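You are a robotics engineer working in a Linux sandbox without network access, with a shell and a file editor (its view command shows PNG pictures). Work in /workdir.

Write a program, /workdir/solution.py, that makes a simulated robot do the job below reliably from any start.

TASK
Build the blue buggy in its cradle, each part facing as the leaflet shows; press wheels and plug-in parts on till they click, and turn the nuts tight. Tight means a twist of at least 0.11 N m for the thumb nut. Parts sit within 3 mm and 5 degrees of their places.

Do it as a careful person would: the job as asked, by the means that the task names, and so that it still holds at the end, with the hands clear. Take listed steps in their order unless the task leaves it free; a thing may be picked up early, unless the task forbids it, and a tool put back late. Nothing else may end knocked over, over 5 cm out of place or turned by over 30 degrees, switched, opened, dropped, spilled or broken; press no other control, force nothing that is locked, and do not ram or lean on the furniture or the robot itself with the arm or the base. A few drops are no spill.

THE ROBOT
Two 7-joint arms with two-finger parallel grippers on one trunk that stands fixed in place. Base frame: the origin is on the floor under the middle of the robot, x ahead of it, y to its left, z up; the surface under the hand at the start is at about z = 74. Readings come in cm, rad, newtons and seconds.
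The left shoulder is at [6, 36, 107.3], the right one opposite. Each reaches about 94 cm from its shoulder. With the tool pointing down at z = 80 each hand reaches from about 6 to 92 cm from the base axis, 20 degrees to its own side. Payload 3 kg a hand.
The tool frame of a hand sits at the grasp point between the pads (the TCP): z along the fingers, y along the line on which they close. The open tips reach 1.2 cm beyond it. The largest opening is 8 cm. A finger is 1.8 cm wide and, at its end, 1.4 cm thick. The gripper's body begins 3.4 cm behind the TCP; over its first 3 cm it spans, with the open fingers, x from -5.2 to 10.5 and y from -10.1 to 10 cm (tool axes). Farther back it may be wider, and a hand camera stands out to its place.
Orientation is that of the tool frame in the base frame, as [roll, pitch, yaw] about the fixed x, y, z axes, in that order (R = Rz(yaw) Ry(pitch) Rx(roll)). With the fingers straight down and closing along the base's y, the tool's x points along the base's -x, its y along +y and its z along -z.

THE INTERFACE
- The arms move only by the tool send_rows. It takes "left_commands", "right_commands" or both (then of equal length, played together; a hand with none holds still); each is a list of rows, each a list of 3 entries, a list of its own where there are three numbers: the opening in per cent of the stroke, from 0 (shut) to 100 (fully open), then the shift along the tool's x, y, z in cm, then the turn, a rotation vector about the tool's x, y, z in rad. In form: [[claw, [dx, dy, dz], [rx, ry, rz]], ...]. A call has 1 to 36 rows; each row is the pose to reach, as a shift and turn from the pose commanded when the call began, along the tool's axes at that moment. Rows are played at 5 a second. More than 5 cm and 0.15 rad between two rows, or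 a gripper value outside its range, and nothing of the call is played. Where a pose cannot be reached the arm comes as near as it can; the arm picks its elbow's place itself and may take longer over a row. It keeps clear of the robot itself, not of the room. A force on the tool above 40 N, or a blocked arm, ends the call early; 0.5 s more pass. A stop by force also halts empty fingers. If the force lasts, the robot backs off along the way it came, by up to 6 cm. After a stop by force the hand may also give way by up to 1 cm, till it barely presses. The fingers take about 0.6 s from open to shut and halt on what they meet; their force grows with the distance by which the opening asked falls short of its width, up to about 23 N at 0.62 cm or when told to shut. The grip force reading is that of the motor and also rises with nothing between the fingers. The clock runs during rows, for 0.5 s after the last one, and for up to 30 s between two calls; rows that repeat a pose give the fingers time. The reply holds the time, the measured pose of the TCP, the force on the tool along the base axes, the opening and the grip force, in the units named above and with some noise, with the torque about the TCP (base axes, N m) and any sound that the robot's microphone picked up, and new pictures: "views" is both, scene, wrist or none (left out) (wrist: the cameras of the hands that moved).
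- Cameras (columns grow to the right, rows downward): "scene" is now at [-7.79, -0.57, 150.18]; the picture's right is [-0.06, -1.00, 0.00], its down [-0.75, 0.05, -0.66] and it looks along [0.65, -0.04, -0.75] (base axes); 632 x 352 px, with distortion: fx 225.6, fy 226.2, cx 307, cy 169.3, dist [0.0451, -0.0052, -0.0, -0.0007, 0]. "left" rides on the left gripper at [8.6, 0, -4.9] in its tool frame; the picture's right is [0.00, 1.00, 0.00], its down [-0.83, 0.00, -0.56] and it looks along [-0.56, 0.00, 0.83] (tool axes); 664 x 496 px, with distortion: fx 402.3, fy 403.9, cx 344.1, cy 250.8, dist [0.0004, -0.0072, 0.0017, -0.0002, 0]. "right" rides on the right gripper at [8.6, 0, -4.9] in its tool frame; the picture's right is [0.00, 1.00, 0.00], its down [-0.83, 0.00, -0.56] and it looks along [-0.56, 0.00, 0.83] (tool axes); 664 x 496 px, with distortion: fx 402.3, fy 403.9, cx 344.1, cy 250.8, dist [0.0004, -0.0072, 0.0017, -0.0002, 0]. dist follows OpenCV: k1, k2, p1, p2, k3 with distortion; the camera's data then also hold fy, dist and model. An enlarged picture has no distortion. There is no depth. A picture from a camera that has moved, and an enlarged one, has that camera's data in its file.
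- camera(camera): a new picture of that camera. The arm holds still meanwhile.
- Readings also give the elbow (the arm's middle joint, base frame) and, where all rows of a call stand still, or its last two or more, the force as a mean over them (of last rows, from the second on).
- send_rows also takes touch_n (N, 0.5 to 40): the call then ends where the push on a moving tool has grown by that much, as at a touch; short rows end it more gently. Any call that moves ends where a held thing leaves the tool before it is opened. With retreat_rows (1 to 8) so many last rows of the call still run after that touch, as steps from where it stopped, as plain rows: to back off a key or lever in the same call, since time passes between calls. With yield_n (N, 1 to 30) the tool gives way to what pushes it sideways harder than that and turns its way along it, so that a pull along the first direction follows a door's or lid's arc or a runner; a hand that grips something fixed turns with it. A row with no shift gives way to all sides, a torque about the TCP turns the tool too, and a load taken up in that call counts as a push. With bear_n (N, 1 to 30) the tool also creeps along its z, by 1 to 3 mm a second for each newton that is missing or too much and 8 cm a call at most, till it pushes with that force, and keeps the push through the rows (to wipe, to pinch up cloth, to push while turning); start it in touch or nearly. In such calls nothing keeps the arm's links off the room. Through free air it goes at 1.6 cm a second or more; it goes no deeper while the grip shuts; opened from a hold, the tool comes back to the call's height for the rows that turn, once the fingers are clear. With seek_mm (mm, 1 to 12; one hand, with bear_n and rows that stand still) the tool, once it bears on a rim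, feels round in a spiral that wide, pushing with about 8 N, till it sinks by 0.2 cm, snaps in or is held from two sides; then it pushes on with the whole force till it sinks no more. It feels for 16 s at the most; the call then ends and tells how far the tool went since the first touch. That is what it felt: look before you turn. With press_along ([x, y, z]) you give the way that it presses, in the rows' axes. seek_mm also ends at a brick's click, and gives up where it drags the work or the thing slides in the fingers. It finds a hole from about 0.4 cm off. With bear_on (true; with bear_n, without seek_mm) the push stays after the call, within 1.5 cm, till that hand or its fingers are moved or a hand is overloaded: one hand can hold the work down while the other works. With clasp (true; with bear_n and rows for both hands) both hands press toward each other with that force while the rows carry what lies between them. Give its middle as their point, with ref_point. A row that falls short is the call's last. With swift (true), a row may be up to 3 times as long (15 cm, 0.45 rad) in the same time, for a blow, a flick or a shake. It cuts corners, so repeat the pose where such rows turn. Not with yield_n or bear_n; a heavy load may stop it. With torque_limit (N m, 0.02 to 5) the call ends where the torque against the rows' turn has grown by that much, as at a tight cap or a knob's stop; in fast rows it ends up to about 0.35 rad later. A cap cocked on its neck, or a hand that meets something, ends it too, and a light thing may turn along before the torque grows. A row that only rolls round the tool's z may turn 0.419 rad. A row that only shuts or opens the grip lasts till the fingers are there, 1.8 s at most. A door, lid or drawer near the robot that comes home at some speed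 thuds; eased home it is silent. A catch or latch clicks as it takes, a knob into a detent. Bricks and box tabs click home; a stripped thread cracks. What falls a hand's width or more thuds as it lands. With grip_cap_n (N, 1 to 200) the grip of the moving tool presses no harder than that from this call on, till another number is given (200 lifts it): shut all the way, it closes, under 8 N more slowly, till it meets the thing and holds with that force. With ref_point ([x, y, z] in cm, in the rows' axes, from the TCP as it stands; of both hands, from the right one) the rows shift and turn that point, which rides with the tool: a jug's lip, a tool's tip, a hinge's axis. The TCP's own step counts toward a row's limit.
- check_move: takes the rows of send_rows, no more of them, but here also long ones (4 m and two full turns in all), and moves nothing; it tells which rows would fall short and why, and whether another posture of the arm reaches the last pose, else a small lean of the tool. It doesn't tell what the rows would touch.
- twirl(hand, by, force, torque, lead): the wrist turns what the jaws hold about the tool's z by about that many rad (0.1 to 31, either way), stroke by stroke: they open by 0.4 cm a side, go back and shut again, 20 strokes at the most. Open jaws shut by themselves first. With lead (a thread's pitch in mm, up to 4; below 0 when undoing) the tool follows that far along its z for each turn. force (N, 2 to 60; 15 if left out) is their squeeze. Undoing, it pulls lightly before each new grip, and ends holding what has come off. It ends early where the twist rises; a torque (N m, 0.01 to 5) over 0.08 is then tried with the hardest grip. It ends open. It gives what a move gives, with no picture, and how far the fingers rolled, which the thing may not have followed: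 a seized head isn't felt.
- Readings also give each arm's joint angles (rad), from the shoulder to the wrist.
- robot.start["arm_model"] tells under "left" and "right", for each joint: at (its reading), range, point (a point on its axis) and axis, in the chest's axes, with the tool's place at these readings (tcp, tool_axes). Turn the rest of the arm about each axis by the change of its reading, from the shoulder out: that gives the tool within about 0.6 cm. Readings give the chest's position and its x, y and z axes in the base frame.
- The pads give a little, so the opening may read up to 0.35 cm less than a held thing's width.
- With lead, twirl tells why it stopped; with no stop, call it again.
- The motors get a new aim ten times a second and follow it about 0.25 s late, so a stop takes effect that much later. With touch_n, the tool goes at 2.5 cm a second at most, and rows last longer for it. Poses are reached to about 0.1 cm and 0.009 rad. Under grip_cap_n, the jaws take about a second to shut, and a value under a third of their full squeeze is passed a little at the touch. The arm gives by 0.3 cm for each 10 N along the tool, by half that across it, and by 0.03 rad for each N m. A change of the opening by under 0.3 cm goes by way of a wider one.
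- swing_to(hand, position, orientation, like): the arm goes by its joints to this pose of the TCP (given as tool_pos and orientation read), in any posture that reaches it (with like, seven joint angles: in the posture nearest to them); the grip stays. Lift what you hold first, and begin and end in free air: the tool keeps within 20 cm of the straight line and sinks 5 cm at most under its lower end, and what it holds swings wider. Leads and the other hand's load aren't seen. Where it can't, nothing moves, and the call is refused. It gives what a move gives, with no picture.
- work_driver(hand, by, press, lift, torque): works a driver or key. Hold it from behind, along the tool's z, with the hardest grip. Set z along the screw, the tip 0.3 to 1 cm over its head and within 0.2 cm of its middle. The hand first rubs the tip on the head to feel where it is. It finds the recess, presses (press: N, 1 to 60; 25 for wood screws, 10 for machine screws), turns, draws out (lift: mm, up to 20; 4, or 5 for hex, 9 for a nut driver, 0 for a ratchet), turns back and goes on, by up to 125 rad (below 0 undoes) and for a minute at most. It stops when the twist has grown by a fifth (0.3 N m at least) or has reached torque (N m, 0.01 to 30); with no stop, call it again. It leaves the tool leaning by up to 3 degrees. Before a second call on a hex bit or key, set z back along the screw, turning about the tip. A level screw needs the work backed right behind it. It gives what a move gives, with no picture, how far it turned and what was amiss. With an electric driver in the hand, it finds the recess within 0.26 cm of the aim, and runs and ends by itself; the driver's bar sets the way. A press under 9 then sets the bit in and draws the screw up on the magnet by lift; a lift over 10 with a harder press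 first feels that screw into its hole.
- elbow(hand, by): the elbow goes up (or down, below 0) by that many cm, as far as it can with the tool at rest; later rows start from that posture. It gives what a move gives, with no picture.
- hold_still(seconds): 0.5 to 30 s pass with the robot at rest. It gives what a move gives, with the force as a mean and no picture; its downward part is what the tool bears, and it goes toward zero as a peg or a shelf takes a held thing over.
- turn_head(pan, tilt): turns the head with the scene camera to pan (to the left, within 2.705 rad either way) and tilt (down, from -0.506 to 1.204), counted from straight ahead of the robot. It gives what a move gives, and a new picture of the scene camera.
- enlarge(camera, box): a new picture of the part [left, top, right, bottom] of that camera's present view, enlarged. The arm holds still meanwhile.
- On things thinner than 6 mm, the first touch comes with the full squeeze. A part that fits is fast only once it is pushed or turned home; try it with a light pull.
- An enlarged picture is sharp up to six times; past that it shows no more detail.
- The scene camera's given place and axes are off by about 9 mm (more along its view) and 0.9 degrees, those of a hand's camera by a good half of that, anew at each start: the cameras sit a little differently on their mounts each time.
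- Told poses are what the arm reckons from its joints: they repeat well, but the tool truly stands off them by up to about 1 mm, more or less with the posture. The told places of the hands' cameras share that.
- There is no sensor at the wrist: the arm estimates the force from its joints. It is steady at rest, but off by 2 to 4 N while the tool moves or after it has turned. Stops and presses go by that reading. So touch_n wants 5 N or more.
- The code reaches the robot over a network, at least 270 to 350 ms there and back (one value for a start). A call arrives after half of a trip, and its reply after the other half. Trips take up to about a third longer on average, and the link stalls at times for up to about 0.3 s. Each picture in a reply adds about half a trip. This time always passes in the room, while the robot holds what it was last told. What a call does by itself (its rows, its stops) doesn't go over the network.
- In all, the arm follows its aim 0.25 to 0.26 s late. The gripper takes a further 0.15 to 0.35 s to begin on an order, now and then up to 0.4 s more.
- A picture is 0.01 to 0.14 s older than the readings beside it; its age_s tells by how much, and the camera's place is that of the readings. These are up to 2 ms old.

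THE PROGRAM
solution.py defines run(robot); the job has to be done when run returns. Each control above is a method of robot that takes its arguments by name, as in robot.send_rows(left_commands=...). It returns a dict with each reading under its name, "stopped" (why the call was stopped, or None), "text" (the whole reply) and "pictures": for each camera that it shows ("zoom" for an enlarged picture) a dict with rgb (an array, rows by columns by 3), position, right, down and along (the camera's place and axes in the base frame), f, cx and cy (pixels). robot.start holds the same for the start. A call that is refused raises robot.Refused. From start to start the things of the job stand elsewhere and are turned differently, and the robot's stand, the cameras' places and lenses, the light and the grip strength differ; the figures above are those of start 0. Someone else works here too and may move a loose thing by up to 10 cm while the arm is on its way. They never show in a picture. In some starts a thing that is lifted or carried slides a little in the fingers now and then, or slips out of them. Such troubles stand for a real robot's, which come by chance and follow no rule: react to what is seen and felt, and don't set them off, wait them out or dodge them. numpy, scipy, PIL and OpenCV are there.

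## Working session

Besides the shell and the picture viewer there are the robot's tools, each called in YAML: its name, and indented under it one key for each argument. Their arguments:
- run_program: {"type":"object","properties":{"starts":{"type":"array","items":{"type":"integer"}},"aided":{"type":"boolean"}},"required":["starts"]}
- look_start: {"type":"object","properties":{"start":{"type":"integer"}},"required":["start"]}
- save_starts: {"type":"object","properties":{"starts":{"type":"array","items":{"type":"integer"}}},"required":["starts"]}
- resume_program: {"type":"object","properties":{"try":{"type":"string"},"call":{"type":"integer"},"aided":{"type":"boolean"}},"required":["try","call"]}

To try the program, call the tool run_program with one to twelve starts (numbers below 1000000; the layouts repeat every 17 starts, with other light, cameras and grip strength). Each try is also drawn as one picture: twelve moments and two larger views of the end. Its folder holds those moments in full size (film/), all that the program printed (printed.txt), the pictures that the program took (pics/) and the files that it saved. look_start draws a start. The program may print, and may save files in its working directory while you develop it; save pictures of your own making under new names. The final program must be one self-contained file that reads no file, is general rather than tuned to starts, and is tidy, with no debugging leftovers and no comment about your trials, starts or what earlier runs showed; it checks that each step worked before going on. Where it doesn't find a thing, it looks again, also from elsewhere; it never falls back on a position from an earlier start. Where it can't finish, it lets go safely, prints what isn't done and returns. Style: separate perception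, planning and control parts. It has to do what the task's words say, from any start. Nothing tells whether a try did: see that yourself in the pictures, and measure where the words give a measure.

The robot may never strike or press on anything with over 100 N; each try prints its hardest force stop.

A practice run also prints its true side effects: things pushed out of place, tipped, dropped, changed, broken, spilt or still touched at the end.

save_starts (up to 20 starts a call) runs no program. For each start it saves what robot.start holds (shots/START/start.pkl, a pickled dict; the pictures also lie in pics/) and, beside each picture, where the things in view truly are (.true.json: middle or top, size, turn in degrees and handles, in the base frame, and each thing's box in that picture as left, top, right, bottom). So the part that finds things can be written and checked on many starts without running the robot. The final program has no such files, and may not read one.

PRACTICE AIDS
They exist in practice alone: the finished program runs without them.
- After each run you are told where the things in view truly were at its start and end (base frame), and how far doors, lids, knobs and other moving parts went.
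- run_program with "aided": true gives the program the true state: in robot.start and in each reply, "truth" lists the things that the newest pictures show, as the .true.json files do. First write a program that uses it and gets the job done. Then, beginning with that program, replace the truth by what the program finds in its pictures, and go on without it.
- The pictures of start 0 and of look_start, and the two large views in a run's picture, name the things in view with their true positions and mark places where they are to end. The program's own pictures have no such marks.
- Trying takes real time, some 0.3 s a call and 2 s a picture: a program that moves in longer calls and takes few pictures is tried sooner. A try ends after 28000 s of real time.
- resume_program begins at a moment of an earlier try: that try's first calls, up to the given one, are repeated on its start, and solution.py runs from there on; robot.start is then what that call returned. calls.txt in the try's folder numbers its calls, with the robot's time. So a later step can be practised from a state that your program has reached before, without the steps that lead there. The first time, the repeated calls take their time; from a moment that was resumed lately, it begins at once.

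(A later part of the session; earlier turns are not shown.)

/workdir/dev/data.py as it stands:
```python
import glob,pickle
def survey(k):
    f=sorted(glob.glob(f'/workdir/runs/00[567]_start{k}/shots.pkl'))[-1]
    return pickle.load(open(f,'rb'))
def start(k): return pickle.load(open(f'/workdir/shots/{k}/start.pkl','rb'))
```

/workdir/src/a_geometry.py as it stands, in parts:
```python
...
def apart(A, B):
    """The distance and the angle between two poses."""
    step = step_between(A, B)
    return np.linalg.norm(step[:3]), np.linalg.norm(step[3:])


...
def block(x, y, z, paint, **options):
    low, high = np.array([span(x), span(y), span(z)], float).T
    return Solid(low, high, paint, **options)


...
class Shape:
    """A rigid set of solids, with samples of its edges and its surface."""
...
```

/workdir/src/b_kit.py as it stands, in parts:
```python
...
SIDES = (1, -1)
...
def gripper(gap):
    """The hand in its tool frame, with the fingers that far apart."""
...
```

```bash
cd /workdir && cat src/c_perception.py
```

```text
# ======================================================================================
# Perception
# ======================================================================================

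TINT_TICKS = np.arange(-2.6, 1.4, 0.1), np.arange(-0.6, 0.8, 0.02), np.arange(-0.6, 0.6, 0.02)
MAT_COLOUR = np.array([1.02, 1, 0.98])
SIGHTS = sphere_points(160)


@functools.cache
def likelihoods():
    """The likelihood of each tint (rows) under each paint (columns)."""
    light, *chroma = (grid.ravel() for grid in np.meshgrid(*TINT_TICKS, indexing='ij'))
    columns = []
    for mean_light, light_spread, *mean_chroma, spread in PAINTS.values():
        strength, hue = np.linalg.norm(mean_chroma), unit(np.add(mean_chroma, 0.01))
        off = np.transpose(chroma) - mean_chroma
        narrow = 0.008 + 0.06 * strength + 0.006 * np.exp(-light)
        wide = narrow + spread
        misfit = (((light - mean_light) / light_spread) ** 2 + (off @ hue / wide) ** 2
                  + (off @ [hue[1], -hue[0]] / narrow) ** 2)
        columns.append((1 + misfit / 6) ** -4.5 / (light_spread * wide * narrow))
    return np.transpose(columns).astype(np.float32)


def log_colour(paint):
    light, _, red, green, _ = PAINTS[paint]
    return light + np.log([1 + 2 * red + green, 1 - red + green, 1 - red - 2 * green])


@functools.cache
def appearance(shape, count=96):
    """For each line of sight: points spread evenly over what shows of a shape, their paints, and its area."""
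    points, paints, areas = [], [], []
    spread = (np.arange(1, 5 * count)[:, None] * [0.7548777, 0.5698403]) % 1 - 0.5
    for sight in SIGHTS:
        plane = turn(aligning(Z, sight))[:3, :2]
        size = np.ptp(shape.corners @ plane, axis=0)
        eye = shape.middle + 1e3 * sight
        rays = unit(shape.middle + spread * size @ plane.T - eye)
        depths = shape.cast(eye, rays)
        hits = np.flatnonzero(np.isfinite(depths.min(1)))
        chosen = np.resize(hits, count)
        points.append(eye + rays[chosen] * depths[chosen].min(1)[:, None])
        paints.append(shape.paints[depths[chosen].argmin(1)])
        areas.append(size.prod() * len(hits) / len(rays))
    return np.float32(points), np.array(paints), np.array(areas)


class View:
    """One picture, freed of distortion, with its camera's pose and the hand in front of it."""

    CELL = 4

    def __init__(self, picture, mount_error=np.eye(4), hand=()):
        self.focal, self.centre, self.hand = picture['f'], np.float32([picture['cx'], picture['cy']]), list(hand)
        self.rgb = picture['rgb']
        self.size = np.array(self.rgb.shape[1::-1])
        if 'dist' in picture:
            bent, straight = (np.array([[self.focal, 0, self.centre[0]], [0, f, self.centre[1]], [0, 0, 1]])
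                              for f in (picture['fy'], self.focal))
            maps = cv2.initUndistortRectifyMap(bent, np.array(picture['dist']), None, straight, self.size, cv2.CV_32F)
            self.rgb = cv2.remap(self.rgb, *maps, cv2.INTER_CUBIC, borderMode=cv2.BORDER_REPLICATE)
        axes = Rotation.from_matrix(np.c_[picture['right'], picture['down'], picture['along']])
        self.told = pose(axes.as_matrix(), picture['position'])
        self.pose = self.told @ mount_error
        self.radiance = cv2.GaussianBlur((np.float32(self.rgb) / 100) ** 1.6, (0, 0), 0.8)
        self.tints = self.depth = self.backdrop = None

    @property
    def eye(self):
        return self.pose[:3, 3]

    def local(self, points):
        return (points - self.eye) @ self.pose[:3, :3]

    def pixels(self, local):
        return self.centre + self.focal * local[..., :2] / np.maximum(local[..., 2:], 0.1)

    def project(self, points):
        return self.pixels(self.local(points))

    def contains(self, pixels, border=0):
        inside = (pixels >= border) & (pixels < self.size - 1 - border)
        return inside[..., 0] & inside[..., 1]

    def expect(self, bodies):
        """Works out how well the known bodies explain each pixel, and how far away they are."""
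        cells = np.stack(np.meshgrid(*(np.arange(1.5, n, self.CELL) for n in self.size)), -1)
        rays = unit(np.insert((cells - self.centre) / self.focal, 2, 1, -1)) @ self.pose[:3, :3].T
        depth, paint = first_hits(bodies + self.hand, self.eye, rays.reshape(-1, 3))
        self.depth, paint = depth.reshape(rays.shape[:2]) * (rays @ self.pose[:3, 2]), paint.reshape(rays.shape[:2])
        if self.tints is None:
            self.tints = self.read_tints(paint)
        paint = np.uint8(np.where(paint < 0, PAINT_NAMES.index('wood'), paint))
        nearby = [cv2.resize(p, self.size, interpolation=cv2.INTER_NEAREST)
                  for p in (paint, cv2.erode(paint, None), cv2.dilate(paint, None))]
        table = likelihoods()
        self.backdrop = np.max([table[self.tints, p] for p in nearby], 0) + 0.01 * table.sum(1)[self.tints]

    def read_tints(self, paint):
        """The tint of each pixel, with the light that falls on the nearby mat or wood taken out."""
        colour = cv2.GaussianBlur(np.float32(self.rgb) + 2, (0, 0), 0.8)
        coarse, paint = np.log(colour[2::self.CELL, 2::self.CELL][2::5, 2::5]), paint[2::5, 2::5]
        light = np.full(coarse.shape, np.nan, np.float32)
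        for name in 'mat', 'wood':
            shown = paint == PAINT_NAMES.index(name)
            light[shown] = coarse[shown] - log_colour(name)
        known = np.isfinite(light[..., 0])
        if known.sum() < 20:
            light[:] = np.median(coarse) + np.log(MAT_COLOUR)
        else:
            width = int(np.clip(0.5 * self.focal / np.median(self.depth[2::5, 2::5][known]), 5, 21)) | 1
            light[~known] = np.median(light[known], 0)
            light = ndimage.median_filter(light, (width, width, 1))
        red, green, blue = cv2.split(colour / cv2.resize(np.exp(cv2.blur(light, (3, 3))), self.size))
        total = red + green + blue
        values = np.log(total / 3), (red - green) / total, (green - blue) / total
        steps = [np.rint((v - t[0]) / (t[1] - t[0])).astype(int) for v, t in zip(values, TINT_TICKS)]
        return np.int32(np.ravel_multi_index(steps, [len(t) for t in TINT_TICKS], mode='clip'))

    def evidence(self, local, paints):
        """From -1 to 1, how much likelier these paints are at these points than the known bodies; 0 if hidden."""
        pixels = self.pixels(local)
        inside = self.contains(pixels)
        u, v = (np.int32(pixels[..., k] + 0.5) * inside for k in (0, 1))
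        ours, theirs = likelihoods()[self.tints[v, u], paints], self.backdrop[v, u]
        shown = inside & (local[..., 2] < self.depth[v // self.CELL, u // self.CELL] + 0.3)
        return shown * (ours - theirs) / (ours + theirs)

    def find_edges(self, pixels, normals, reach):
        """How far along each normal the likeliest edge lies (pixels), and how clear it is (0 to 1)."""
        step = max(0.5, reach / 10)
        offsets = np.arange(-14, 15) * step
        lines = pixels[:, None] + normals[:, None] * offsets[:, None]
        profile = sum(cv2.remap(self.radiance, np.float32(lines + aside * normals[:, None, ::-1] * [1, -1]), None,
                                cv2.INTER_LINEAR, borderMode=cv2.BORDER_REPLICATE) for aside in (-1.5, 0, 1.5)) / 3
        jump = np.linalg.norm(profile[:, 4:] + profile[:, 3:-1] - profile[:, 1:-3] - profile[:, :-4], axis=2)
        before, here, after, offsets = jump[:, :-2], jump[:, 1:-1], jump[:, 2:], offsets[3:-3]
        contrast = here ** 2 / (0.02 + profile[:, 3:-3].mean(2))
        clarity = ((here > before) & (here >= after)) * contrast / (contrast + 0.03)
        best = np.arange(len(pixels)), (clarity * np.exp(-(offsets / reach) ** 2)).argmax(1)
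        fine = 0.5 * (before - after)[best] / np.minimum((before - 2 * here + after)[best], -1e-9)
        return offsets[best[1]] + step * np.clip(fine, -0.5, 0.5), clarity[best]


def outline(body, view, others):
    """Points on the edges of a body that a view should show, and the directions of these edges."""
    shape, R = body.shape, body.pose[:3, :3]
    eye = (view.eye - body.pose[:3, 3]) @ R
    sight = unit(eye - shape.edges[:, :3])
    a, b = dot(shape.edges[:, 6:9], sight), dot(shape.edges[:, 9:12], sight)
    solid = shape.edges[:, 13].astype(int)
    rim = a * b < 0
    crease = (np.minimum(a, b) > 0.12) & (shape.edges[:, 12] < 0.06)
    keep = rim | crease & (shape.paints[solid] != PAINT_NAMES.index('black'))
    keep &= view.contains(view.project(apply(body.pose, shape.edges[:, :3])), 5)
    edges, sight, rim, solid = shape.edges[keep], sight[keep], rim[keep], solid[keep]
    outward, across = unit(edges[:, 6:9] + edges[:, 9:12]), unit(np.cross(edges[:, 3:6], sight))
    across *= np.sign(dot(across, outward))[:, None]
    points = edges[:, :3] + edges[:, 12:13] * np.where(rim[:, None], across, outward)
    distance = np.linalg.norm(points - eye, axis=1)
    shown = np.ones(len(points), bool)
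    for aside in 0.015, -0.015:
        depths = shape.cast(eye, unit(points + aside * across - eye))
        depths[np.arange(len(points)), solid] = np.inf
        blends = np.isfinite(depths.min(1)) & (shape.paints[depths.argmin(1)] == shape.paints[solid])
        shown &= (depths.min(1) > distance - 0.06) & ~(blends & rim & (aside > 0))
    points = apply(body.pose, points)
    shown &= first_hits(others + view.hand, view.eye, unit(points - view.eye))[0] > distance - 0.1
    return points[shown], edges[shown, 3:6] @ R.T


@dataclass
class Fit:
    """How a set of bodies matched the pictures."""
    agreement: float
    information: np.ndarray


def fit_edges(bodies, views, others=(), reach=0.4, slack=(0.5, 0.3)):
    """Moves the bodies as one till their outlines lie on the edges in the views.

    slack is how far their place and their turn may be off beforehand, as two numbers or six.
    """
    stiffness, moved = np.repeat(slack, 6 // len(slack)) ** -2.0, np.zeros(6)
    for width in np.geomspace(reach, 0.1, 3 + round(2 * np.log2(reach / 0.1))):
        pivot, rows = bodies[0].middle, [np.zeros((0, 9))]
        for view, body in itertools.product(views, bodies):
            points, tangents = outline(body, view, [b for b in [*bodies, *others] if b is not body])
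            if len(points):
                local = view.local(points)
                pixels, scale = view.pixels(local), view.focal / local[:, 2]
                normals = unit(view.project(points + 0.01 * tangents) - pixels)[:, ::-1] * [1, -1]
                offset, clarity = view.find_edges(pixels, normals, max(2, width * np.median(scale)))
                push = np.c_[normals, -dot(normals, local[:, :2]) / local[:, 2]] @ view.pose[:3, :3].T
                rows.append(np.c_[push, np.cross(points - pivot, push), offset / scale, clarity, np.hypot(0.7 / scale, 0.025)])
        rows = np.vstack(rows)
        J, (offset, clarity, noise), step = rows[:, :6], rows[:, 6:].T, np.zeros(6)
        for tolerance in width * np.array([1, 0.6, 0.4, 0.3]):
            weight = clarity / (2 * noise * (1 + ((offset - J @ step) / np.hypot(tolerance, noise)) ** 2)) ** 2
            information = J.T @ (J * weight[:, None])
            step = np.linalg.solve(information + np.diag(stiffness), J.T @ (weight * offset) - stiffness * moved)
        moved += step
        for body in bodies:
            body.pose = nudged(shift(pivot), step) @ shift(-pivot) @ body.pose
    return Fit(np.sum(clarity * np.exp(-((offset - J @ step) / (2 * noise)) ** 2)) / (len(J) + 5), information)


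def paint_score(shape, poses, views):
    """For each pose the area (cm2) over which the views speak for the shape, less that where they speak against."""
    points, paints, areas = appearance(shape)
    score = np.zeros(len(poses))
    for view in views:
        seen = np.float32(inverse(view.pose) @ poses)
        R, p = seen[:, :3, :3], seen[:, None, :3, 3]
        sight = ((-(p @ R)[:, 0] - shape.middle) @ SIGHTS.T).argmax(1)
        score += areas[sight] * view.evidence(points[sight] @ R.transpose(0, 2, 1) + p, paints[sight]).mean(1)
    return score


def climb(shape, poses, views, spread, settle=lambda poses: poses, rounds=5, tries=50):
    """Improves each pose's paint score by ever smaller random steps of the given spread."""
    random = np.random.default_rng(0)
    for scale in 0.7 ** np.arange(rounds):
        steps = random.normal(size=(len(poses), tries, 6)) * spread * scale
        steps[:, 0] = 0
        near = settle(stirred(np.repeat(poses, tries, 0), shape.middle, steps.reshape(-1, 6)))
        scores = paint_score(shape, near, views).reshape(-1, tries)
        poses = near[np.arange(len(poses)) * tries + scores.argmax(1)]
    return poses, scores.max(1)


def search_level(shape, guess, views, extent):
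    """The best pose for a shape within extent (x, y and turn about z) of a guess."""
    x, y, yaw = (grid.ravel() for grid in np.meshgrid(*(np.linspace(-e, e, n) for e, n in zip(extent, (21, 21, 7)))))
    poses = stirred(guess, shape.middle, np.c_[x, y, np.zeros((len(x), 3)), yaw])
    best = poses[np.argsort(-paint_score(shape, poses, views))[:4]]
    poses, scores = climb(shape, best, views, np.array([extent[0], extent[1], 0, 0, 0, 3 * extent[2]]) / 15)
    return poses[scores.argmax()]


def calibrate(chassis, views, errors):
    """The chassis pose and the mount error of each camera that bring its views of the chassis into accord."""
    measures = []
    for camera, name in enumerate(errors):
        for view in views[name]:
            body = Body(CHASSIS, search_level(CHASSIS, chassis, [view], (2.5, 2.5, 0.1)))
            fit = fit_edges([body], [view], reach=0.8, slack=(2, 0.1))
            if fit.agreement > 0.45:
                floor = np.diag(np.repeat([0.03, 0.002], 3) ** 2)
                whiten = np.linalg.inv(np.linalg.cholesky(np.linalg.inv(fit.information) + floor))
                measures.append((camera, view.told, inverse(view.pose) @ body.pose @ shift(CHASSIS.middle), whiten))

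    def unpack(x):
        return nudged(chassis, x[:6]), [nudged(np.eye(4), step) for step in x[6:].reshape(-1, 6)]

    def misfit(x):
        found, mounts = unpack(x)
        middle = found @ shift(CHASSIS.middle)
        level = [(found[2, 3] + TABLE_LEVEL - TABLE_HEIGHT) / 0.1, *found[:2, 2] / 0.002]
        return np.concatenate([whiten @ step_between(middle, told @ mounts[camera] @ seen)
                               for camera, told, seen, whiten in measures]
                              + [level, x[6:] / np.resize(np.repeat([0.5, 0.01], 3), len(x) - 6)])

    found, mounts = unpack(optimize.least_squares(misfit, np.zeros(6 + 6 * len(errors)), loss='soft_l1', x_scale='jac').x)
    return found, dict(zip(errors, mounts)), len(measures)


class Relief:
    """The heights of known bodies over the part of the table where the kit lies."""

    STEP = 0.25

    def __init__(self, bodies, centre):
        self.corner = centre[:2] - (26, 50)
        self.grid = np.stack(np.mgrid[0:56:self.STEP, 0:100:self.STEP], -1) + self.corner
        eye = centre + 1e4 * Z
        rays = unit(np.insert(self.grid, 2, centre[2], -1) - eye)
        depth = first_hits(bodies, eye, rays.reshape(-1, 3))[0].reshape(rays.shape[:2])
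        self.heights = cv2.erode(np.float32(np.maximum(eye[2] + depth * rays[..., 2], TABLE_HEIGHT)), None)

    def height(self, points):
        cell = np.clip(np.int32((points[..., :2] - self.corner) / self.STEP + 0.5), 0, np.array(self.heights.shape) - 1)
        return self.heights[cell[..., 0], cell[..., 1]]

    def settle(self, shape, poses):
        """The poses, raised or lowered till the shape just rests on the relief."""
        feet = shape.feet @ poses[:, :3, :3].transpose(0, 2, 1) + poses[:, None, :3, 3]
        poses[:, 2, 3] += (self.height(feet) - feet[..., 2]).max(1)
        return poses

    def spots(self, kind, views):
        """Places where the views show unexplained paint of this kind, the likeliest first."""
        size = 0.3 * np.sqrt(appearance(kind.shape)[2].mean()) / self.STEP
        response = 0
        for lift in 1.2, 3.4:
            points = np.float32(np.dstack([self.grid, self.heights + lift]))
            votes = np.array([view.evidence(view.local(points), PAINT_NAMES.index(kind.paint)) for view in views])
            share = np.float32(np.maximum(votes, 0).sum(0) / (np.count_nonzero(votes, 0) + 0.7))
            response = np.maximum(response, cv2.GaussianBlur(share, (0, 0), size) - 0.7 * cv2.GaussianBlur(share, (0, 0), 2.5 * size))
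        peaks = (response == ndimage.maximum_filter(response, int(2 * size) + 5)) & (response > 0.05)
        return np.dstack([self.grid, self.heights + 1])[peaks][np.argsort(-response[peaks])], np.sort(response[peaks])[::-1]


def distinct(kind, poses, scores, count):
    """The best poses that differ from each other in their turn, whatever the part's symmetry."""
    chosen, scores = [], np.array(scores)
    while len(chosen) < count and np.isfinite(scores.max()):
        chosen.append(poses[scores.argmax()])
        alike = np.einsum('nij,tij->nt', poses[:, :3, :3], (chosen[-1] @ kind.twins)[:, :3, :3]).max(1)
        scores[alike > 1 + 2 * np.cos(35 * DEG)] = -np.inf
    return np.array(chosen)


@dataclass(eq=False)
class Part(Body):
    """A part of the kit as it was seen, and how sure that is."""
    kind: Kind = None
    quality: float = 0.0


def judge(part, views, others, **options):
    """Fits a part to the views and rates the match of its edges and its paints."""
    agreement = fit_edges([part], views, others, **options).agreement
    area = appearance(part.shape)[2].mean() * len(views)
    part.why = agreement, paint_score(part.shape, part.pose[None], views)[0] / area
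    part.quality = agreement + 0.4 * part.why[1]
    return part


def recognise(kind, spot, views, relief, others):
    """The likeliest pose for a part of this kind that lies, any way up, near a spot."""
    shape = kind.shape
    views = [view for view in views if view.evidence(view.local(spot + Z), 0)]
    views = sorted(views, key=lambda view: -view.focal / view.local(spot)[2])[:4]
    if not views:
        return Part(shape, shift(spot), kind)
    others = [body for body in others if np.linalg.norm(body.middle - spot) < 14 + body.shape.radius]
    settle = functools.partial(relief.settle, shape)
    ups = [up for up in itertools.product((0, 1, -1), repeat=3) if 0 < np.count_nonzero(up) < 3]
    turns = np.concatenate([spins(12) @ turn(aligning(unit(up) + 1e-6, Z)) for up in ups])
    stride = 0.3 + 0.12 * shape.radius
    poses = np.concatenate([shift(spot + stride * np.array([x, y, 0])) @ turns @ shift(-shape.middle)
                            for x in (0, 1, -1) for y in (0, 1, -1)])
    poses = distinct(kind, poses, paint_score(shape, settle(poses), views), 12)
    poses, scores = climb(shape, poses, views, np.repeat([0.5 * stride, 0.18], 3), settle)
    parts = [judge(Part(shape, T, kind), views, others) for T in distinct(kind, poses, scores, 4)]
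    return max(parts, key=lambda part: part.quality)
```

```bash
cd /workdir && cat src/d_kinematics.py dev/lib.py dev/t13.py dev/base.py
```

```text
# ======================================================================================
# Planning
# ======================================================================================

class Linkage:
    """The kinematics of one arm. It prefers postures with the elbow straight up."""

    MARGIN = 0.1

    def __init__(self, start, hand):
        model = start['arm_model'][hand]
        chest = pose(np.transpose(start['chest axes']), start['chest position'])
        self.zero = np.array(model['at'])
        self.lowest, self.highest = np.transpose(model['range']) + [[self.MARGIN], [-self.MARGIN]]
        self.points = apply(chest, model['point'])
        self.axes = unit(model['axis']) @ chest[:3, :3].T
        self.tool = chest @ pose(np.transpose(model['tool_axes']), model['tcp'])

    def forward(self, joints):
        """Tool poses, joint points and joint axes for rows of joint angles."""
        R, p = np.tile(np.eye(3), (len(joints), 1, 1)), np.zeros((len(joints), 3))
        points, axes = [], []
        for point, axis, angle in zip(self.points, self.axes, (joints - self.zero).T[:, :, None, None]):
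            points.append(R @ point + p)
            axes.append(R @ axis)
            K = np.cross(np.eye(3), axis)
            R = R @ (np.eye(3) + np.sin(angle) * K + (1 - np.cos(angle)) * (K @ K))
            p = points[-1] - R @ point
        tools = np.tile(np.eye(4), (len(joints), 1, 1))
        tools[:, :3, :3], tools[:, :3, 3] = R, p
        return tools @ self.tool, np.stack(points, 1), np.stack(axes, 1)

    def descend(self, targets, joints):
        """Joint angles near the given ones that reach the targets, and whether they do."""
        for posture_weight in [4] * 14 + [0.5] * 4 + [0] * 5:
            tools, points, axes = self.forward(joints)
            twist = Rotation.from_matrix(targets[:, :3, :3] @ tools[:, :3, :3].transpose(0, 2, 1)).as_rotvec()
            error = np.c_[targets[:, :3, 3] - tools[:, :3, 3], 25 * twist]
            J = np.concatenate([np.cross(axes, tools[:, None, :3, 3] - points), 25 * axes], 2)
            pull = posture_weight ** 2 * np.eye(7)[2]
            step = np.linalg.solve(J @ J.transpose(0, 2, 1) + np.diag(pull + 4),
                                   J @ error[:, :, None] - (pull * joints)[:, :, None])[:, :, 0]
            step /= np.maximum(1, np.abs(step).max(1, keepdims=True) / 0.5)
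            joints = np.clip(joints + step, self.lowest, self.highest)
        return joints, np.linalg.norm(error, axis=1) < 0.15

    def solve(self, targets):
        """For each tool pose the easiest posture and its strain (infinite where there is none)."""
        targets = np.reshape(targets, (-1, 4, 4))
        guesses = np.tile([[0, 0.3, 0, 2.1, roll, 0.9, 0] for roll in (0, 1.4, -1.4)], (len(targets), 1))
        wanted = np.repeat(targets, 3, 0)
        reach = wanted[:, :3, 3] - 20 * wanted[:, :3, 2] - self.points[0]
        guesses[:, 0] = np.arctan2(reach[:, 1], reach[:, 0]) * self.axes[0, 2]
        tools, _, axes = self.forward(guesses)
        have, want = tools[:, :3, :2].transpose(0, 2, 1), wanted[:, :3, :2].transpose(0, 2, 1)
        spin = np.arctan2(dot(np.cross(have, want).sum(1), axes[:, 6]), dot(have, want).sum(1))
        middle = (self.lowest + self.highest) / 2
        guesses[:, 6] = (spin - middle[6] + np.pi) % (2 * np.pi) - np.pi + middle[6]
        joints, reached = self.descend(wanted, np.clip(guesses, self.lowest, self.highest))
        room = np.minimum(joints - self.lowest, self.highest - joints)
        strain = (joints ** 2 @ [0, 0, 1, 0, 0.15, 0, 0.03] + 2 * np.maximum(0, 0.35 - room).sum(1)
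                  + 3 * np.maximum(0, 0.3 - joints[:, 5]) + 2 * np.maximum(0, 1 - joints[:, 3]))
        strain = np.where(reached, strain, np.inf).reshape(-1, 3)
        return joints.reshape(-1, 3, 7)[np.arange(len(targets)), strain.argmin(1)], strain.min(1)

    def limbs(self, joints):
        """Points along the middle of the arm, from the elbow to the hand, for rows of joint angles."""
        tools, points, _ = self.forward(np.atleast_2d(joints))
        tips, along = tools[:, :3, 3], tools[:, :3, 2]
        forearm = [points[:, 3] + share * (points[:, 4] - points[:, 3]) for share in np.linspace(0, 1, 6)]
        return np.stack(forearm + [tips - back * along for back in (25, 19, 13)], 1)
import sys,pickle,time,os,glob
os.environ['OMP_NUM_THREADS']=os.environ['OPENBLAS_NUM_THREADS']='1'
sys.path.insert(0,'/workdir/dev')
for f in sorted(glob.glob('/workdir/src/*.py')): exec(compile(open(f).read(),f,'exec'))
from mont import mont
from data import survey as survey_data, start as start_data
np.set_printoptions(suppress=True,precision=2,linewidth=200); cv2.setNumThreads(1)
K={k.name:k for k in KINDS}
def rpy(T): return Rotation.from_matrix(T[:3,:3]).as_euler('xyz',degrees=True).round(1)
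def mkview(p,err=np.eye(4)): return View(p,err,[Body(gripper(round(p['gap'],1)),p['tool'])] if 'tool' in p else [])
def draw(v,bodies,others=(),scale=1,crop=None,gamma=0.7,size=None):
    im=(255*(v.rgb[:,:,::-1]/255.)**gamma).astype(np.uint8); off=np.zeros(2)
    if size:
        c=v.project(bodies[0].middle); r=v.focal/v.local(bodies[0].middle)[2]*(bodies[0].shape.radius+(crop or 0.5)); scale=size/2/r; off=c-r
        im=cv2.warpAffine(im,np.array([[scale,0,-off[0]*scale],[0,scale,-off[1]*scale]]),(size,size),flags=cv2.INTER_CUBIC)
    else: im=cv2.warpAffine(im,np.array([[scale,0,0],[0,scale,0.]]),(int(im.shape[1]*scale),int(im.shape[0]*scale)),flags=cv2.INTER_CUBIC)
    for b in bodies:
        for p in (v.project(outline(b,v,[o for o in [*bodies,*others] if o is not b])[0])-off)*scale: cv2.circle(im,tuple((p*16).round().astype(int)),10,(255,0,255),-1,cv2.LINE_AA,4)
    return np.ascontiguousarray(im[::-1,::-1])
def paint_stats(pairs):
    "pairs: (view, bodies)"
    D={}
    for v,bodies in pairs:
        v.tints=None; v.expect(bodies)
        g=np.stack(np.meshgrid(np.arange(0,v.size[0],2),np.arange(0,v.size[1],2)),-1); rays=unit(np.insert((g-v.centre)/v.focal,2,1,-1))@v.pose[:3,:3].T
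        d,p=first_hits(bodies,v.eye,rays.reshape(-1,3)); p[first_hits(v.hand,v.eye,rays.reshape(-1,3))[0]<d]=-1; p=p.reshape(g.shape[:2])
        for i,n in enumerate(PAINT_NAMES):
            m=cv2.erode(np.uint8(p==i),None)>0; t=v.tints[::2,::2][m]
            if len(t): D.setdefault(n,[]).append(t[np.random.randint(len(t),size=min(len(t),150))])
    for n in D:
        t=np.array([k[i] for k,i in zip(TINT_TICKS,np.unravel_index(np.concatenate(D[n]),[len(k) for k in TINT_TICKS]))]).T; t+=(np.random.rand(*t.shape)-.5)*[.1,.02,.02]
        m=np.median(t,0); h=unit(m[1:]+0.01); q=lambda x:np.percentile(x,[3,16,50,84,97]).round(3)
        print(f'{n:7s}',len(t),'L',q(t[:,0]),'ab %.3f %.3f'%tuple(m[1:]),'rad',q((t[:,1:]-m[1:])@h)*100,'tan',q((t[:,1:]-m[1:])@[h[1],-h[0]])*100)
exec(open('/workdir/dev/lib.py').read())
corr,P=pickle.load(open('/workdir/dev/poses0.pkl','rb'))
P['sensor']=shift([0,0,-.12])@P['sensor']; P['strip']=shift([0,0,-.18])@P['strip']
C=shift([58.02,1.03,78.38])
B=[Body(s,C) for s in (TABLE,BOARD,CRADLE,CHASSIS)]+[Body(K[n].shape,T) for n,T in P.items()]+[Body(LEAFLET,shift([79.15,-5.46,74.05])@turn(Z*6.9*DEG)@LEAFLET_LEAN)]
paint_stats([(mkview(p,corr[p['hand']]),B) for p in survey_data(0)[:12]])
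import numpy as np, pickle, time
from scipy.spatial.transform import Rotation as Rot
def unit(v): v=np.asarray(v,float); return v/np.linalg.norm(v)
def pose(R=None,p=(0,0,0)):
    T=np.eye(4)
    if R is not None: T[:3,:3]=R
    T[:3,3]=p; return T
def inv(T): return pose(T[:3,:3].T,-T[:3,:3].T@T[:3,3])
def tool(r,h): return pose(Rot.from_euler('xyz',r[h+'_orientation']).as_matrix(),r[h+'_tool_pos'])
def campose(p): return pose(np.c_[p['right'],p['down'],p['along']],p['position'])
def look_pose(target,az,el,dist):
    "camera looks along heading az, down by el; picture's down points forward/up"
    f=np.array([np.cos(az),np.sin(az),0]); z=np.array([0,0,1.])
    a=f*np.cos(el)-z*np.sin(el); d=f*np.sin(el)+z*np.cos(el)
    return pose(np.c_[np.cross(d,a),d,a],np.asarray(target,float)-a*dist)
class Rig:
    def __init__(s,robot):
        s.robot=robot; s.r=robot.start; s.shots=[]
        c,sn=0.8262,0.5635
        s.mount=pose(np.c_[[0,1,0],[-c,0,-sn],[-sn,0,c]],[8.61,0,-4.9]); s.claw={'left':100,'right':100}
    def swing(s,h,T):
        try:
            s.r=s.robot.swing_to(hand=h,position=[float(x) for x in T[:3,3]],orientation=[float(x) for x in Rot.from_matrix(T[:3,:3]).as_euler('xyz')])
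            if s.r['stopped']: print('STOP',s.r['stopped'])
            return True
        except s.robot.Refused as e:
            print('refused',h,T[:3,3].round(1),e); return False
    def rows(s,h,T,v=4,w=0.14):
        D=inv(tool(s.r,h))@T; rv=Rot.from_matrix(D[:3,:3]).as_rotvec()
        n=int(max(1,np.ceil(np.linalg.norm(D[:3,3])/v),np.ceil(np.linalg.norm(rv)/w)))
        return [[s.claw[h],list(D[:3,3]*k/n),list(rv*k/n)] for k in range(1,n+1)]
    def move(s,h,T,v=4,hold=0,**kw):
        rows=s.rows(h,T,v); rows+=rows[-1:]*hold
        s.r=s.robot.send_rows(**{h+'_commands':rows},**kw)
        return s.r
    def grip(s,h,cm,n=2,**kw):
        s.claw[h]=cm/8*100
        s.r=s.robot.send_rows(**{h+'_commands':[[s.claw[h],[0,0,0],[0,0,0]]]*n},**kw); return s.r
    def look(s,h,target,az,el,dist): return s.swing(h,look_pose(target,np.radians(az),np.radians(el),dist)@inv(s.mount))
    def snap(s,h,tag,target=None,rad=None):
        if target is None:
            r=s.robot.camera(camera=h); p=r['pictures'][h]
        else:
            C=tool(s.r,h)@s.mount; q=inv(C)@np.r_[target,1]
            u,v=344+402*q[0]/q[2],250+402*q[1]/q[2]; b=max(402*rad/q[2],42); a=b*664/496
            r=s.robot.enlarge(camera=h,box=[int(max(0,u-a)),int(max(0,v-b)),int(min(664,u+a)),int(min(496,v+b))]); p=r['pictures']['zoom']
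        p=dict(p); p.update(hand=h,tag=tag,tool=tool(s.r,h),q=s.r[h+'_joint angles'],gap=s.r[h+'_finger_gap'],read={k:v for k,v in s.r.items() if k not in('pictures','text')})
        s.shots.append(p); return p
    def save(s,name='shots.pkl'): pickle.dump(s.shots,open(name,'wb'))
```

```bash
cd /workdir && cat dev/data.py dev/mont.py dev/rig2.py dev/exp9.py; cat solution.py; ls runs
```

```text
import glob,pickle
def survey(k):
    f=sorted(glob.glob(f'/workdir/runs/00[567]_start{k}/shots.pkl'))[-1]
    return pickle.load(open(f,'rb'))
def start(k): return pickle.load(open(f'/workdir/shots/{k}/start.pkl','rb'))
import cv2, numpy as np, sys
def mont(files, cols, out, scale=1.0, crop=None, label=True):
    ims=[]
    for f in files:
        im=cv2.imread(f) if isinstance(f,str) else f
        if crop: im=im[crop[1]:crop[3],crop[0]:crop[2]]
        if scale!=1: im=cv2.resize(im,None,fx=scale,fy=scale,interpolation=cv2.INTER_CUBIC if scale>1 else cv2.INTER_AREA)
        im=im.copy()
        if label and isinstance(f,str): cv2.putText(im,f[-28:],(3,12),0,0.4,(0,255,255),1)
        ims.append(im)
    h=max(i.shape[0] for i in ims); w=max(i.shape[1] for i in ims)
    rows=(len(ims)+cols-1)//cols
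    M=np.zeros((rows*h,cols*w,3),np.uint8)
    for k,i in enumerate(ims):
        r,c=divmod(k,cols); M[r*h:r*h+i.shape[0],c*w:c*w+i.shape[1]]=i
    cv2.imwrite(out,M)
if __name__=='__main__':
    mont(sys.argv[4:],int(sys.argv[2]),sys.argv[1],float(sys.argv[3]))
import sys,os,time,pickle
for f in ('a_geometry','d_kinematics'): exec(open(f'/workdir/dev/old/{f}.py').read())
sys.path.insert(0,'/workdir/dev')
from base import Rig, look_pose, tool
np.set_printoptions(suppress=True,precision=2,linewidth=200)
rz=lambda a:turn(Z*a*DEG); rx=lambda a:turn(X*a*DEG); ry=lambda a:turn(Y*a*DEG); sh=lambda *p:shift(p)
down=pose(np.diag([-1.,1,-1])); C=sh(58.02,1.03,78.38)
park={h:shift([40,33*s,104])@down for h,s in(('left',1),('right',-1))}
class R2(Rig):
    def __init__(s,robot):
        super().__init__(robot); st=pickle.load(open('/workdir/shots/0/start.pkl','rb')); s.L={h:Linkage(st,h) for h in park}; s.log=open('log.txt','w')
    def say(s,*a): print(*a,file=s.log,flush=True)
    def swing(s,h,T):
        q,c=s.L[h].solve(T)
        s.r=s.robot.swing_to(hand=h,position=T[:3,3].tolist(),orientation=Rotation.from_matrix(T[:3,:3]).as_euler('xyz').tolist(),like=q[0].tolist())
        if s.r['stopped']: s.say(s.r['stopped'])
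    def tell(s,h,tag,T):
        r=s.r; keys={k for k in r}
        txt=' | '.join(l for l in r['text'].split('\n') if not l.startswith(('left','right','chest','head','clock','truth','stops so far')))
        d=step_between(T,tool(r,h))
        s.say(tag,'t',r['clock'],'d',d[:3],(d[3:]/DEG).round(1),'F',r[h+'_force'],'M',r[h+'_wrist_torque'],'gap',r[h+'_finger_gap'],r[h+'_grasp_force'],'|',txt[:500].replace("the force on the tool changed by as much as was asked; the commanded pose now lies on the row's line, as far along as the tool got",'TOUCH'))
    def pick(s,h,T,w,tag):
        s.claw[h]=w/8*100; up=sh(0,0,92-T[2,3])@T
        s.swing(h,up); s.move(h,T@sh(0,0,-3)); s.move(h,T,2); s.grip(h,0,1); s.tell(h,'pick '+tag,T); s.move(h,up)
    def over(s,h,T,back,tag):
        s.swing(h,sh(0,0,93-T[2,3])@sh(*back[:2],0)@T); s.move(h,shift(back)@T,3,hold=1); s.snap(h,tag,(T@sh(0,0,1))[:3,3],5); s.tell(h,'over '+tag,T)
    def leave(s,h,w,tag):
        s.grip(h,w,1); T=tool(s.r,h); s.move(h,sh(0,0,5)@T,2); s.snap(h,'done '+tag,(T@sh(0,0,1))[:3,3],5); s.move(h,sh(0,0,95-T[2,3])@T); s.save()
exec(open('/workdir/dev/rig2.py').read())
def base(g,motors=True):
    robot=g.robot
    jobs=[('right','motorR',sh(51.62,-11.73,76.9),sh(1.6,0,1.25)@ry(25),sh(-0.705,-3.575,1.1),3.2,2.2,2),
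          ('right','spacer',sh(68.9,-6.17,77.7),sh(0,0,1.3),sh(5.8,-3.6,1.9),2.6,1.9,5.6),
          ('left','motorL',sh(51.62,13.79,76.9),sh(-2,0,1.75)@ry(-10),sh(-0.705,3.575,1.1),3.2,2.4,2),
          ('left','spacer',sh(62.5,34.93,77.7),sh(0,0,1.3),sh(5.8,3.6,1.9),2.6,1.9,5.6),
          ('left','spacer',sh(44.43,25.84,77.7),sh(0,0,1.3),sh(-5.8,-3.6,1.9),2.6,1.9,5.6),
          ('left','spacer',sh(41.5,28.03,75.9),sh(0,0,1.3),sh(-5.8,3.6,1.9),2.6,1.9,5.6),
          ('right','deck',sh(65.02,-13.98,77.75),sh(0.4,0,1.4),sh(0,0,4.2),3,2.4,1.8)]
    jobs[0]=jobs[0][:3]+jobs[2][3:4]+jobs[0][4:]
    last='left'
    for h,n,P,G,Q,w,w2,back in jobs:
        if 'motor' in n and not motors: continue
        if h!=last: g.swing(last,park[last]); last=h
        g.pick(h,P@G@down,w,n); T=C@Q@G@down
        g.over(h,T,[0,0,back],n)
        g.move(h,sh(0,0,-0.35)@T,0.4,touch_n=12); g.tell(h,'placed '+n,T)
        g.leave(h,w2,n)
    g.swing('right',park['right'])
def roll(g,h,a,dz=0,rate=0.4,hold=0,**kw):
    n=int(np.ceil(abs(a)/rate)); rows=[[g.claw[h],[0,0,dz*k/n],[0,0,a*k/n]] for k in range(1,n+1)]
    g.r=g.robot.send_rows(**{h+'_commands':rows+rows[-1:]*hold},**kw)
def nutz(g,h):
    r=g.robot.camera(camera=h); g.say('   truth',[(t['centre'],t['yaw']) for t in r['truth'] if t['name']=='thumb nut' and t['centre'][2]>80])
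def run(robot):
    g=R2(robot); k=int(os.getcwd().split('start')[-1])//17
    base(g,k==2)
    if k<2:
        h='left'; G=sh(0,0,1.55); g.pick(h,sh(53.4,19.86,75.8)@G@down,3.4,'nut'); T=C@sh(5.8,3.6,4.2)@G@down
        g.over(h,T,[0,0,1.4],'nut')
        g.move(h,sh(0,0,0.2)@T,0.15,touch_n=5); g.tell(h,'placed nut',T); nutz(g,h)
        if k==0:
            for i in range(3):
                g.r=robot.twirl(hand=h,by=22,lead=0.8,torque=0.16); g.tell(h,'twirl',T); nutz(g,h)
                if g.r['fingers rolled']<21: break
        else:
            g.grip(h,2.9,1); roll(g,h,-1.6); g.tell(h,'back',T)
            for i in range(10):
                g.grip(h,0,1,grip_cap_n=8); g.tell(h,'grip',T); roll(g,h,5,0.06 if i<7 else 0,rate=0.4 if i>6 else 0.149,hold=2); g.tell(h,'stroke',T); nutz(g,h)
                g.grip(h,2.9,3); g.tell(h,'open',T); roll(g,h,-5); g.tell(h,'back',T)
        g.grip(h,0,3,grip_cap_n=200); g.tell(h,'grip',T)
        for i in range(8):
            roll(g,h,0.06 if i<5 else 0.2,hold=3); g.tell(h,'step',T); nutz(g,h)
        g.grip(h,2.9,4); g.tell(h,'open',T); g.leave(h,3,'nut')
    if k==2:
        for h,s,P in (('left',1,sh(78.9,33.1,74)@rz(-90)),('right',-1,sh(60.5,-34.74,74.72)@rz(-13.62)@ry(5.29)@rx(20.87)@rz(90+14))):
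            G=sh(-0.1,0,1.58)@ry(-25)@down     # wheel -x is up when mounted
            g.pick(h,P@G,7.4,'wheel'); W=C@pose(np.c_[-Z,np.cross(s*Y,-Z),s*Y],[-2.805,4.95*s,1.1]); T=W@G
            g.over(h,T,[0,1.3*s,0],'wheel')
            for i in range(14):
                g.move(h,sh(0,-s*(0.4 if i==0 else 0.12),0)@tool(g.r,h),hold=2); g.tell(h,'push',T)
                if abs(g.r[h+'_force'][1])>27: break
            g.snap(h,'wheel',T[:3,3],5); g.grip(h,7,1); g.move(h,T@sh(0,0,-5)); g.snap(h,'wheel',T[:3,3],5); g.move(h,sh(0,0,15)@T@sh(0,0,-5)); g.swing(h,park[h]); g.save()
    if k==3:
        last='right'
        for h,n,P,G,Q,w in (('right','computer',sh(46.32,-4.47,75.8)@rz(-110.47),sh(0,0,1.9)@ry(20),sh(1,0,4.6),5.4),('right','driver',sh(45.85,-22.89,75.8)@rz(173.13),sh(0,0,1.6),sh(0.6,0,6.0),4.4),
                            ('right','sensor',sh(71.76,-36.01,74.1)@rz(108.61),sh(0,0,2.6),sh(-5.8,0,4.3),5.4),('left','strip',sh(60.54,40.17,74)@rz(-76.13),sh(0,0,1.7),sh(0,4.2,4.2),2.4)):
            if h!=last: g.swing(last,park[last]); last=h
            g.pick(h,P@G@down,w,n); T=C@Q@G@down; g.over(h,T,[0,0,1.2],n)
            for i in range(16):
                g.move(h,sh(0,0,-(0.4 if i==0 else 0.13))@tool(g.r,h),hold=2); g.tell(h,'push',T)
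                if abs(g.r[h+'_force'][2])>27: break
            g.leave(h,w-0.3,n)
        g.swing('left',park['left'])
        for az,el in((0,20),(60,15),(130,30),(0,70)):
            g.swing('right',look_pose(C[:3,3]+[0,0,5],az*DEG,el*DEG,27)@inverse(g.mount)); g.snap('right','end',C[:3,3]+[0,0,4],7); g.save()
exec(open('/workdir/dev/exp9.py').read())
def run(robot):
    g=R2(robot); G=sh(0,0,1.9)@down; g.swing('right',park['right']); g.say(g.L['left'].solve(sh(48,0,102)@rx(-90)@rz(-45)@down))
    g.pick('left',sh(53.4,19.86,75.8)@rz(65-45)@G,3.4,'nut')
    A=sh(48,0,102)@rx(-90)@rz(-45)@down
    L=g.L['left']; q1=L.solve(A)[0][0]; q0=np.array(g.r['left_joint angles']); g.say(q0,L.forward(np.linspace(q0,q1,6))[0][:,:3,3])
    for share in (0.9,0.7,0.5,0.3,1):
        q=q0+share*(q1-q0); T=L.forward(q[None])[0][0]
        try: g.r=robot.swing_to(hand='left',position=T[:3,3].tolist(),orientation=Rotation.from_matrix(T[:3,:3]).as_euler('xyz').tolist(),like=q.tolist()); g.say(share,'ok',g.r['clock'],g.r['left_joint angles'])
        except robot.Refused as e: g.say(share,e)
    g.move('left',A); g.tell('left','there',A); N=tool(g.r,'left')@inverse(G)
    B=N@sh(0,0,-0.3)@rz(90); g.say(g.L['left'].solve(A),g.L['right'].solve(B),g.L['right'].solve(B@rz(180)))
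    if g.L['right'].solve(B@rz(180))[1]<g.L['right'].solve(B)[1]: B=B@rz(180)
    g.claw['right']=3/8*100; g.say('')
    try: g.swing('right',B@sh(0,0,-8))
    except robot.Refused as e: g.say(e); g.move('right',B@sh(0,0,-8))
    for d in (4,2.5,1.5,0.7,0): g.move('right',B@sh(0,0,-d),1); g.tell('right','near %g'%d,B); g.snap('right','near')
    g.grip('right',0,2); g.tell('right','grip',B); g.tell('left','grip',A); g.snap('left','both'); g.grip('left',3,1); g.move('left',A@sh(0,0,-8)); g.tell('right','alone',B); g.snap('right','alone'); g.snap('left','alone')
    g.save()
002_start0
003_start0
004_start0
005_start1
005_start13
005_start7
006_start0
006_start10
006_start11
006_start12
006_start14
006_start2
006_start3
006_start4
006_start5
006_start6
006_start8
006_start9
007_start15
007_start16
008_start0
009_start0
009_start17
009_start34
009_start51
010_start17
011_start17
012_start17
013_start34
014_start0
015_start0
016_start0
```

View /workdir/start0/pics/000_scene.png

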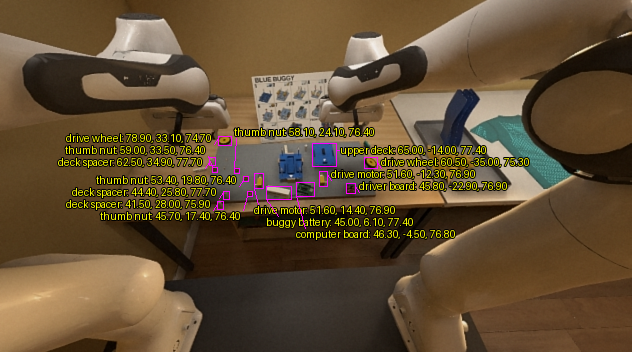

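```bash
cd /workdir && python - <<'E'
import re
s=open('src/b_kit.py').read()
i=s.index('@functools.cache\ndef gripper')
s=s[:i]+'''@functools.cache
def fingers(gap):
    """The two fingers in the tool frame, that far apart."""
    return Shape([block(width, ((gap / 2 + inner) * s, (gap / 2 + outer) * s), z, paint) for s in SIDES
                  for width, inner, outer, z, paint in ((0.9, 0, 1.4, (-1.1, 1.2), 'black'),
                                                        (1, 0.4, 2, (-2, -0.3), 'white'),
                                                        (1.05, 0.8, 2.7, (-3.4, -1.4), 'white'))], 0.45)


PALM = Shape([block(1.9, 10.1, (-9.5, -3.4), 'white'), block((-5.2, -1.9), 1.6, (-8.2, -4.6), 'black'),
              block((7.6, 10.5), 1.4, (-8, -4.5), 'black'), block((1.9, 7.6), 0.6, (-8, -6), 'black'),
              rod(0, 0, (-16, -9.5), 5, 'white')], 1.0)
'''
open('src/b_kit.py','w').write(s)
s=open('dev/lib.py').read().replace('gripper(','fingers(')
open('dev/lib.py','w').write(s)
E
time python dev/t13.py
```

```text
mat     1800 L [-0.64 -0.1  -0.01  0.06  0.18] ab 0.003 0.003 rad [-1.5 -0.9 -0.1  1.7  6.7] tan [-2.3 -0.9 -0.   0.8  1.7]
wood    1800 L [-0.86  0.02  0.21  0.32  0.41] ab 0.112 0.112 rad [-5.1 -2.9  0.1  3.1  7.3] tan [-2.2 -1.1 -0.   1.2  2.5]
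paper   1800 L [-0.52 -0.08  0.47  0.61  0.71] ab 0.035 0.030 rad [-17.1  -2.7  -0.    3.1   6.2] tan [-3.7 -1.3 -0.2  1.2  5.4]
white   1655 L [-0.74 -0.49  0.32  0.7   0.76] ab 0.040 0.041 rad [-3.6 -2.5 -0.2  4.1 10.5] tan [-2.2 -1.2 -0.1  0.9  2. ]
black   1800 L [-2.55 -1.97 -1.44 -0.93 -0.35] ab 0.004 -0.039 rad [-13.6  -5.8   0.2  11.1  17.7] tan [-14.4  -5.9  -0.3  13.2  24.5]
steel   1485 L [-0.81 -0.51 -0.13  0.41  0.83] ab 0.029 0.018 rad [-16.3  -3.3   0.2   4.4  15.9] tan [-3.7 -1.4  0.1  2.8 13.1]
brass   621 L [-0.88 -0.7  -0.34  0.03  0.12] ab 0.136 0.256 rad [-5.6 -2.4 -0.1  2.7  4.8] tan [-3.3 -1.7  0.3  1.5  3. ]
blue    1800 L [-0.68 -0.24 -0.07  0.11  0.37] ab -0.146 -0.213 rad [-17.2  -7.4   0.    2.8   3.7] tan [-3.6 -2.2 -0.4  1.   2.5]
yellow  1467 L [-1.03 -0.85  0.08  0.2   0.25] ab 0.127 0.298 rad [-11.4  -6.1  -0.5   5.1  10.4] tan [-3.3 -1.9  0.2  2.8  5. ]
red     354 L [-0.8  -0.65 -0.48 -0.07  0.04] ab 0.361 0.030 rad [-20.4 -17.7   0.1  10.5  18. ] tan [-3.8 -2.4 -0.2  1.8  3.1]
green   1170 L [-1.03 -0.86 -0.66  0.    0.31] ab -0.198 0.187 rad [-24.9 -21.1   0.2   8.5  14.9] tan [-6.1 -3.9 -0.1  2.3  4. ]
teal    349 L [-1.05 -0.92 -0.63 -0.12 -0.08] ab -0.207 0.060 rad [-13.   -6.4   0.2   4.6   6.9] tan [-6.9 -3.8  0.6  3.1  7.9]
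real	0m1.816s
user	0m1.618s
sys	0m0.188s
```

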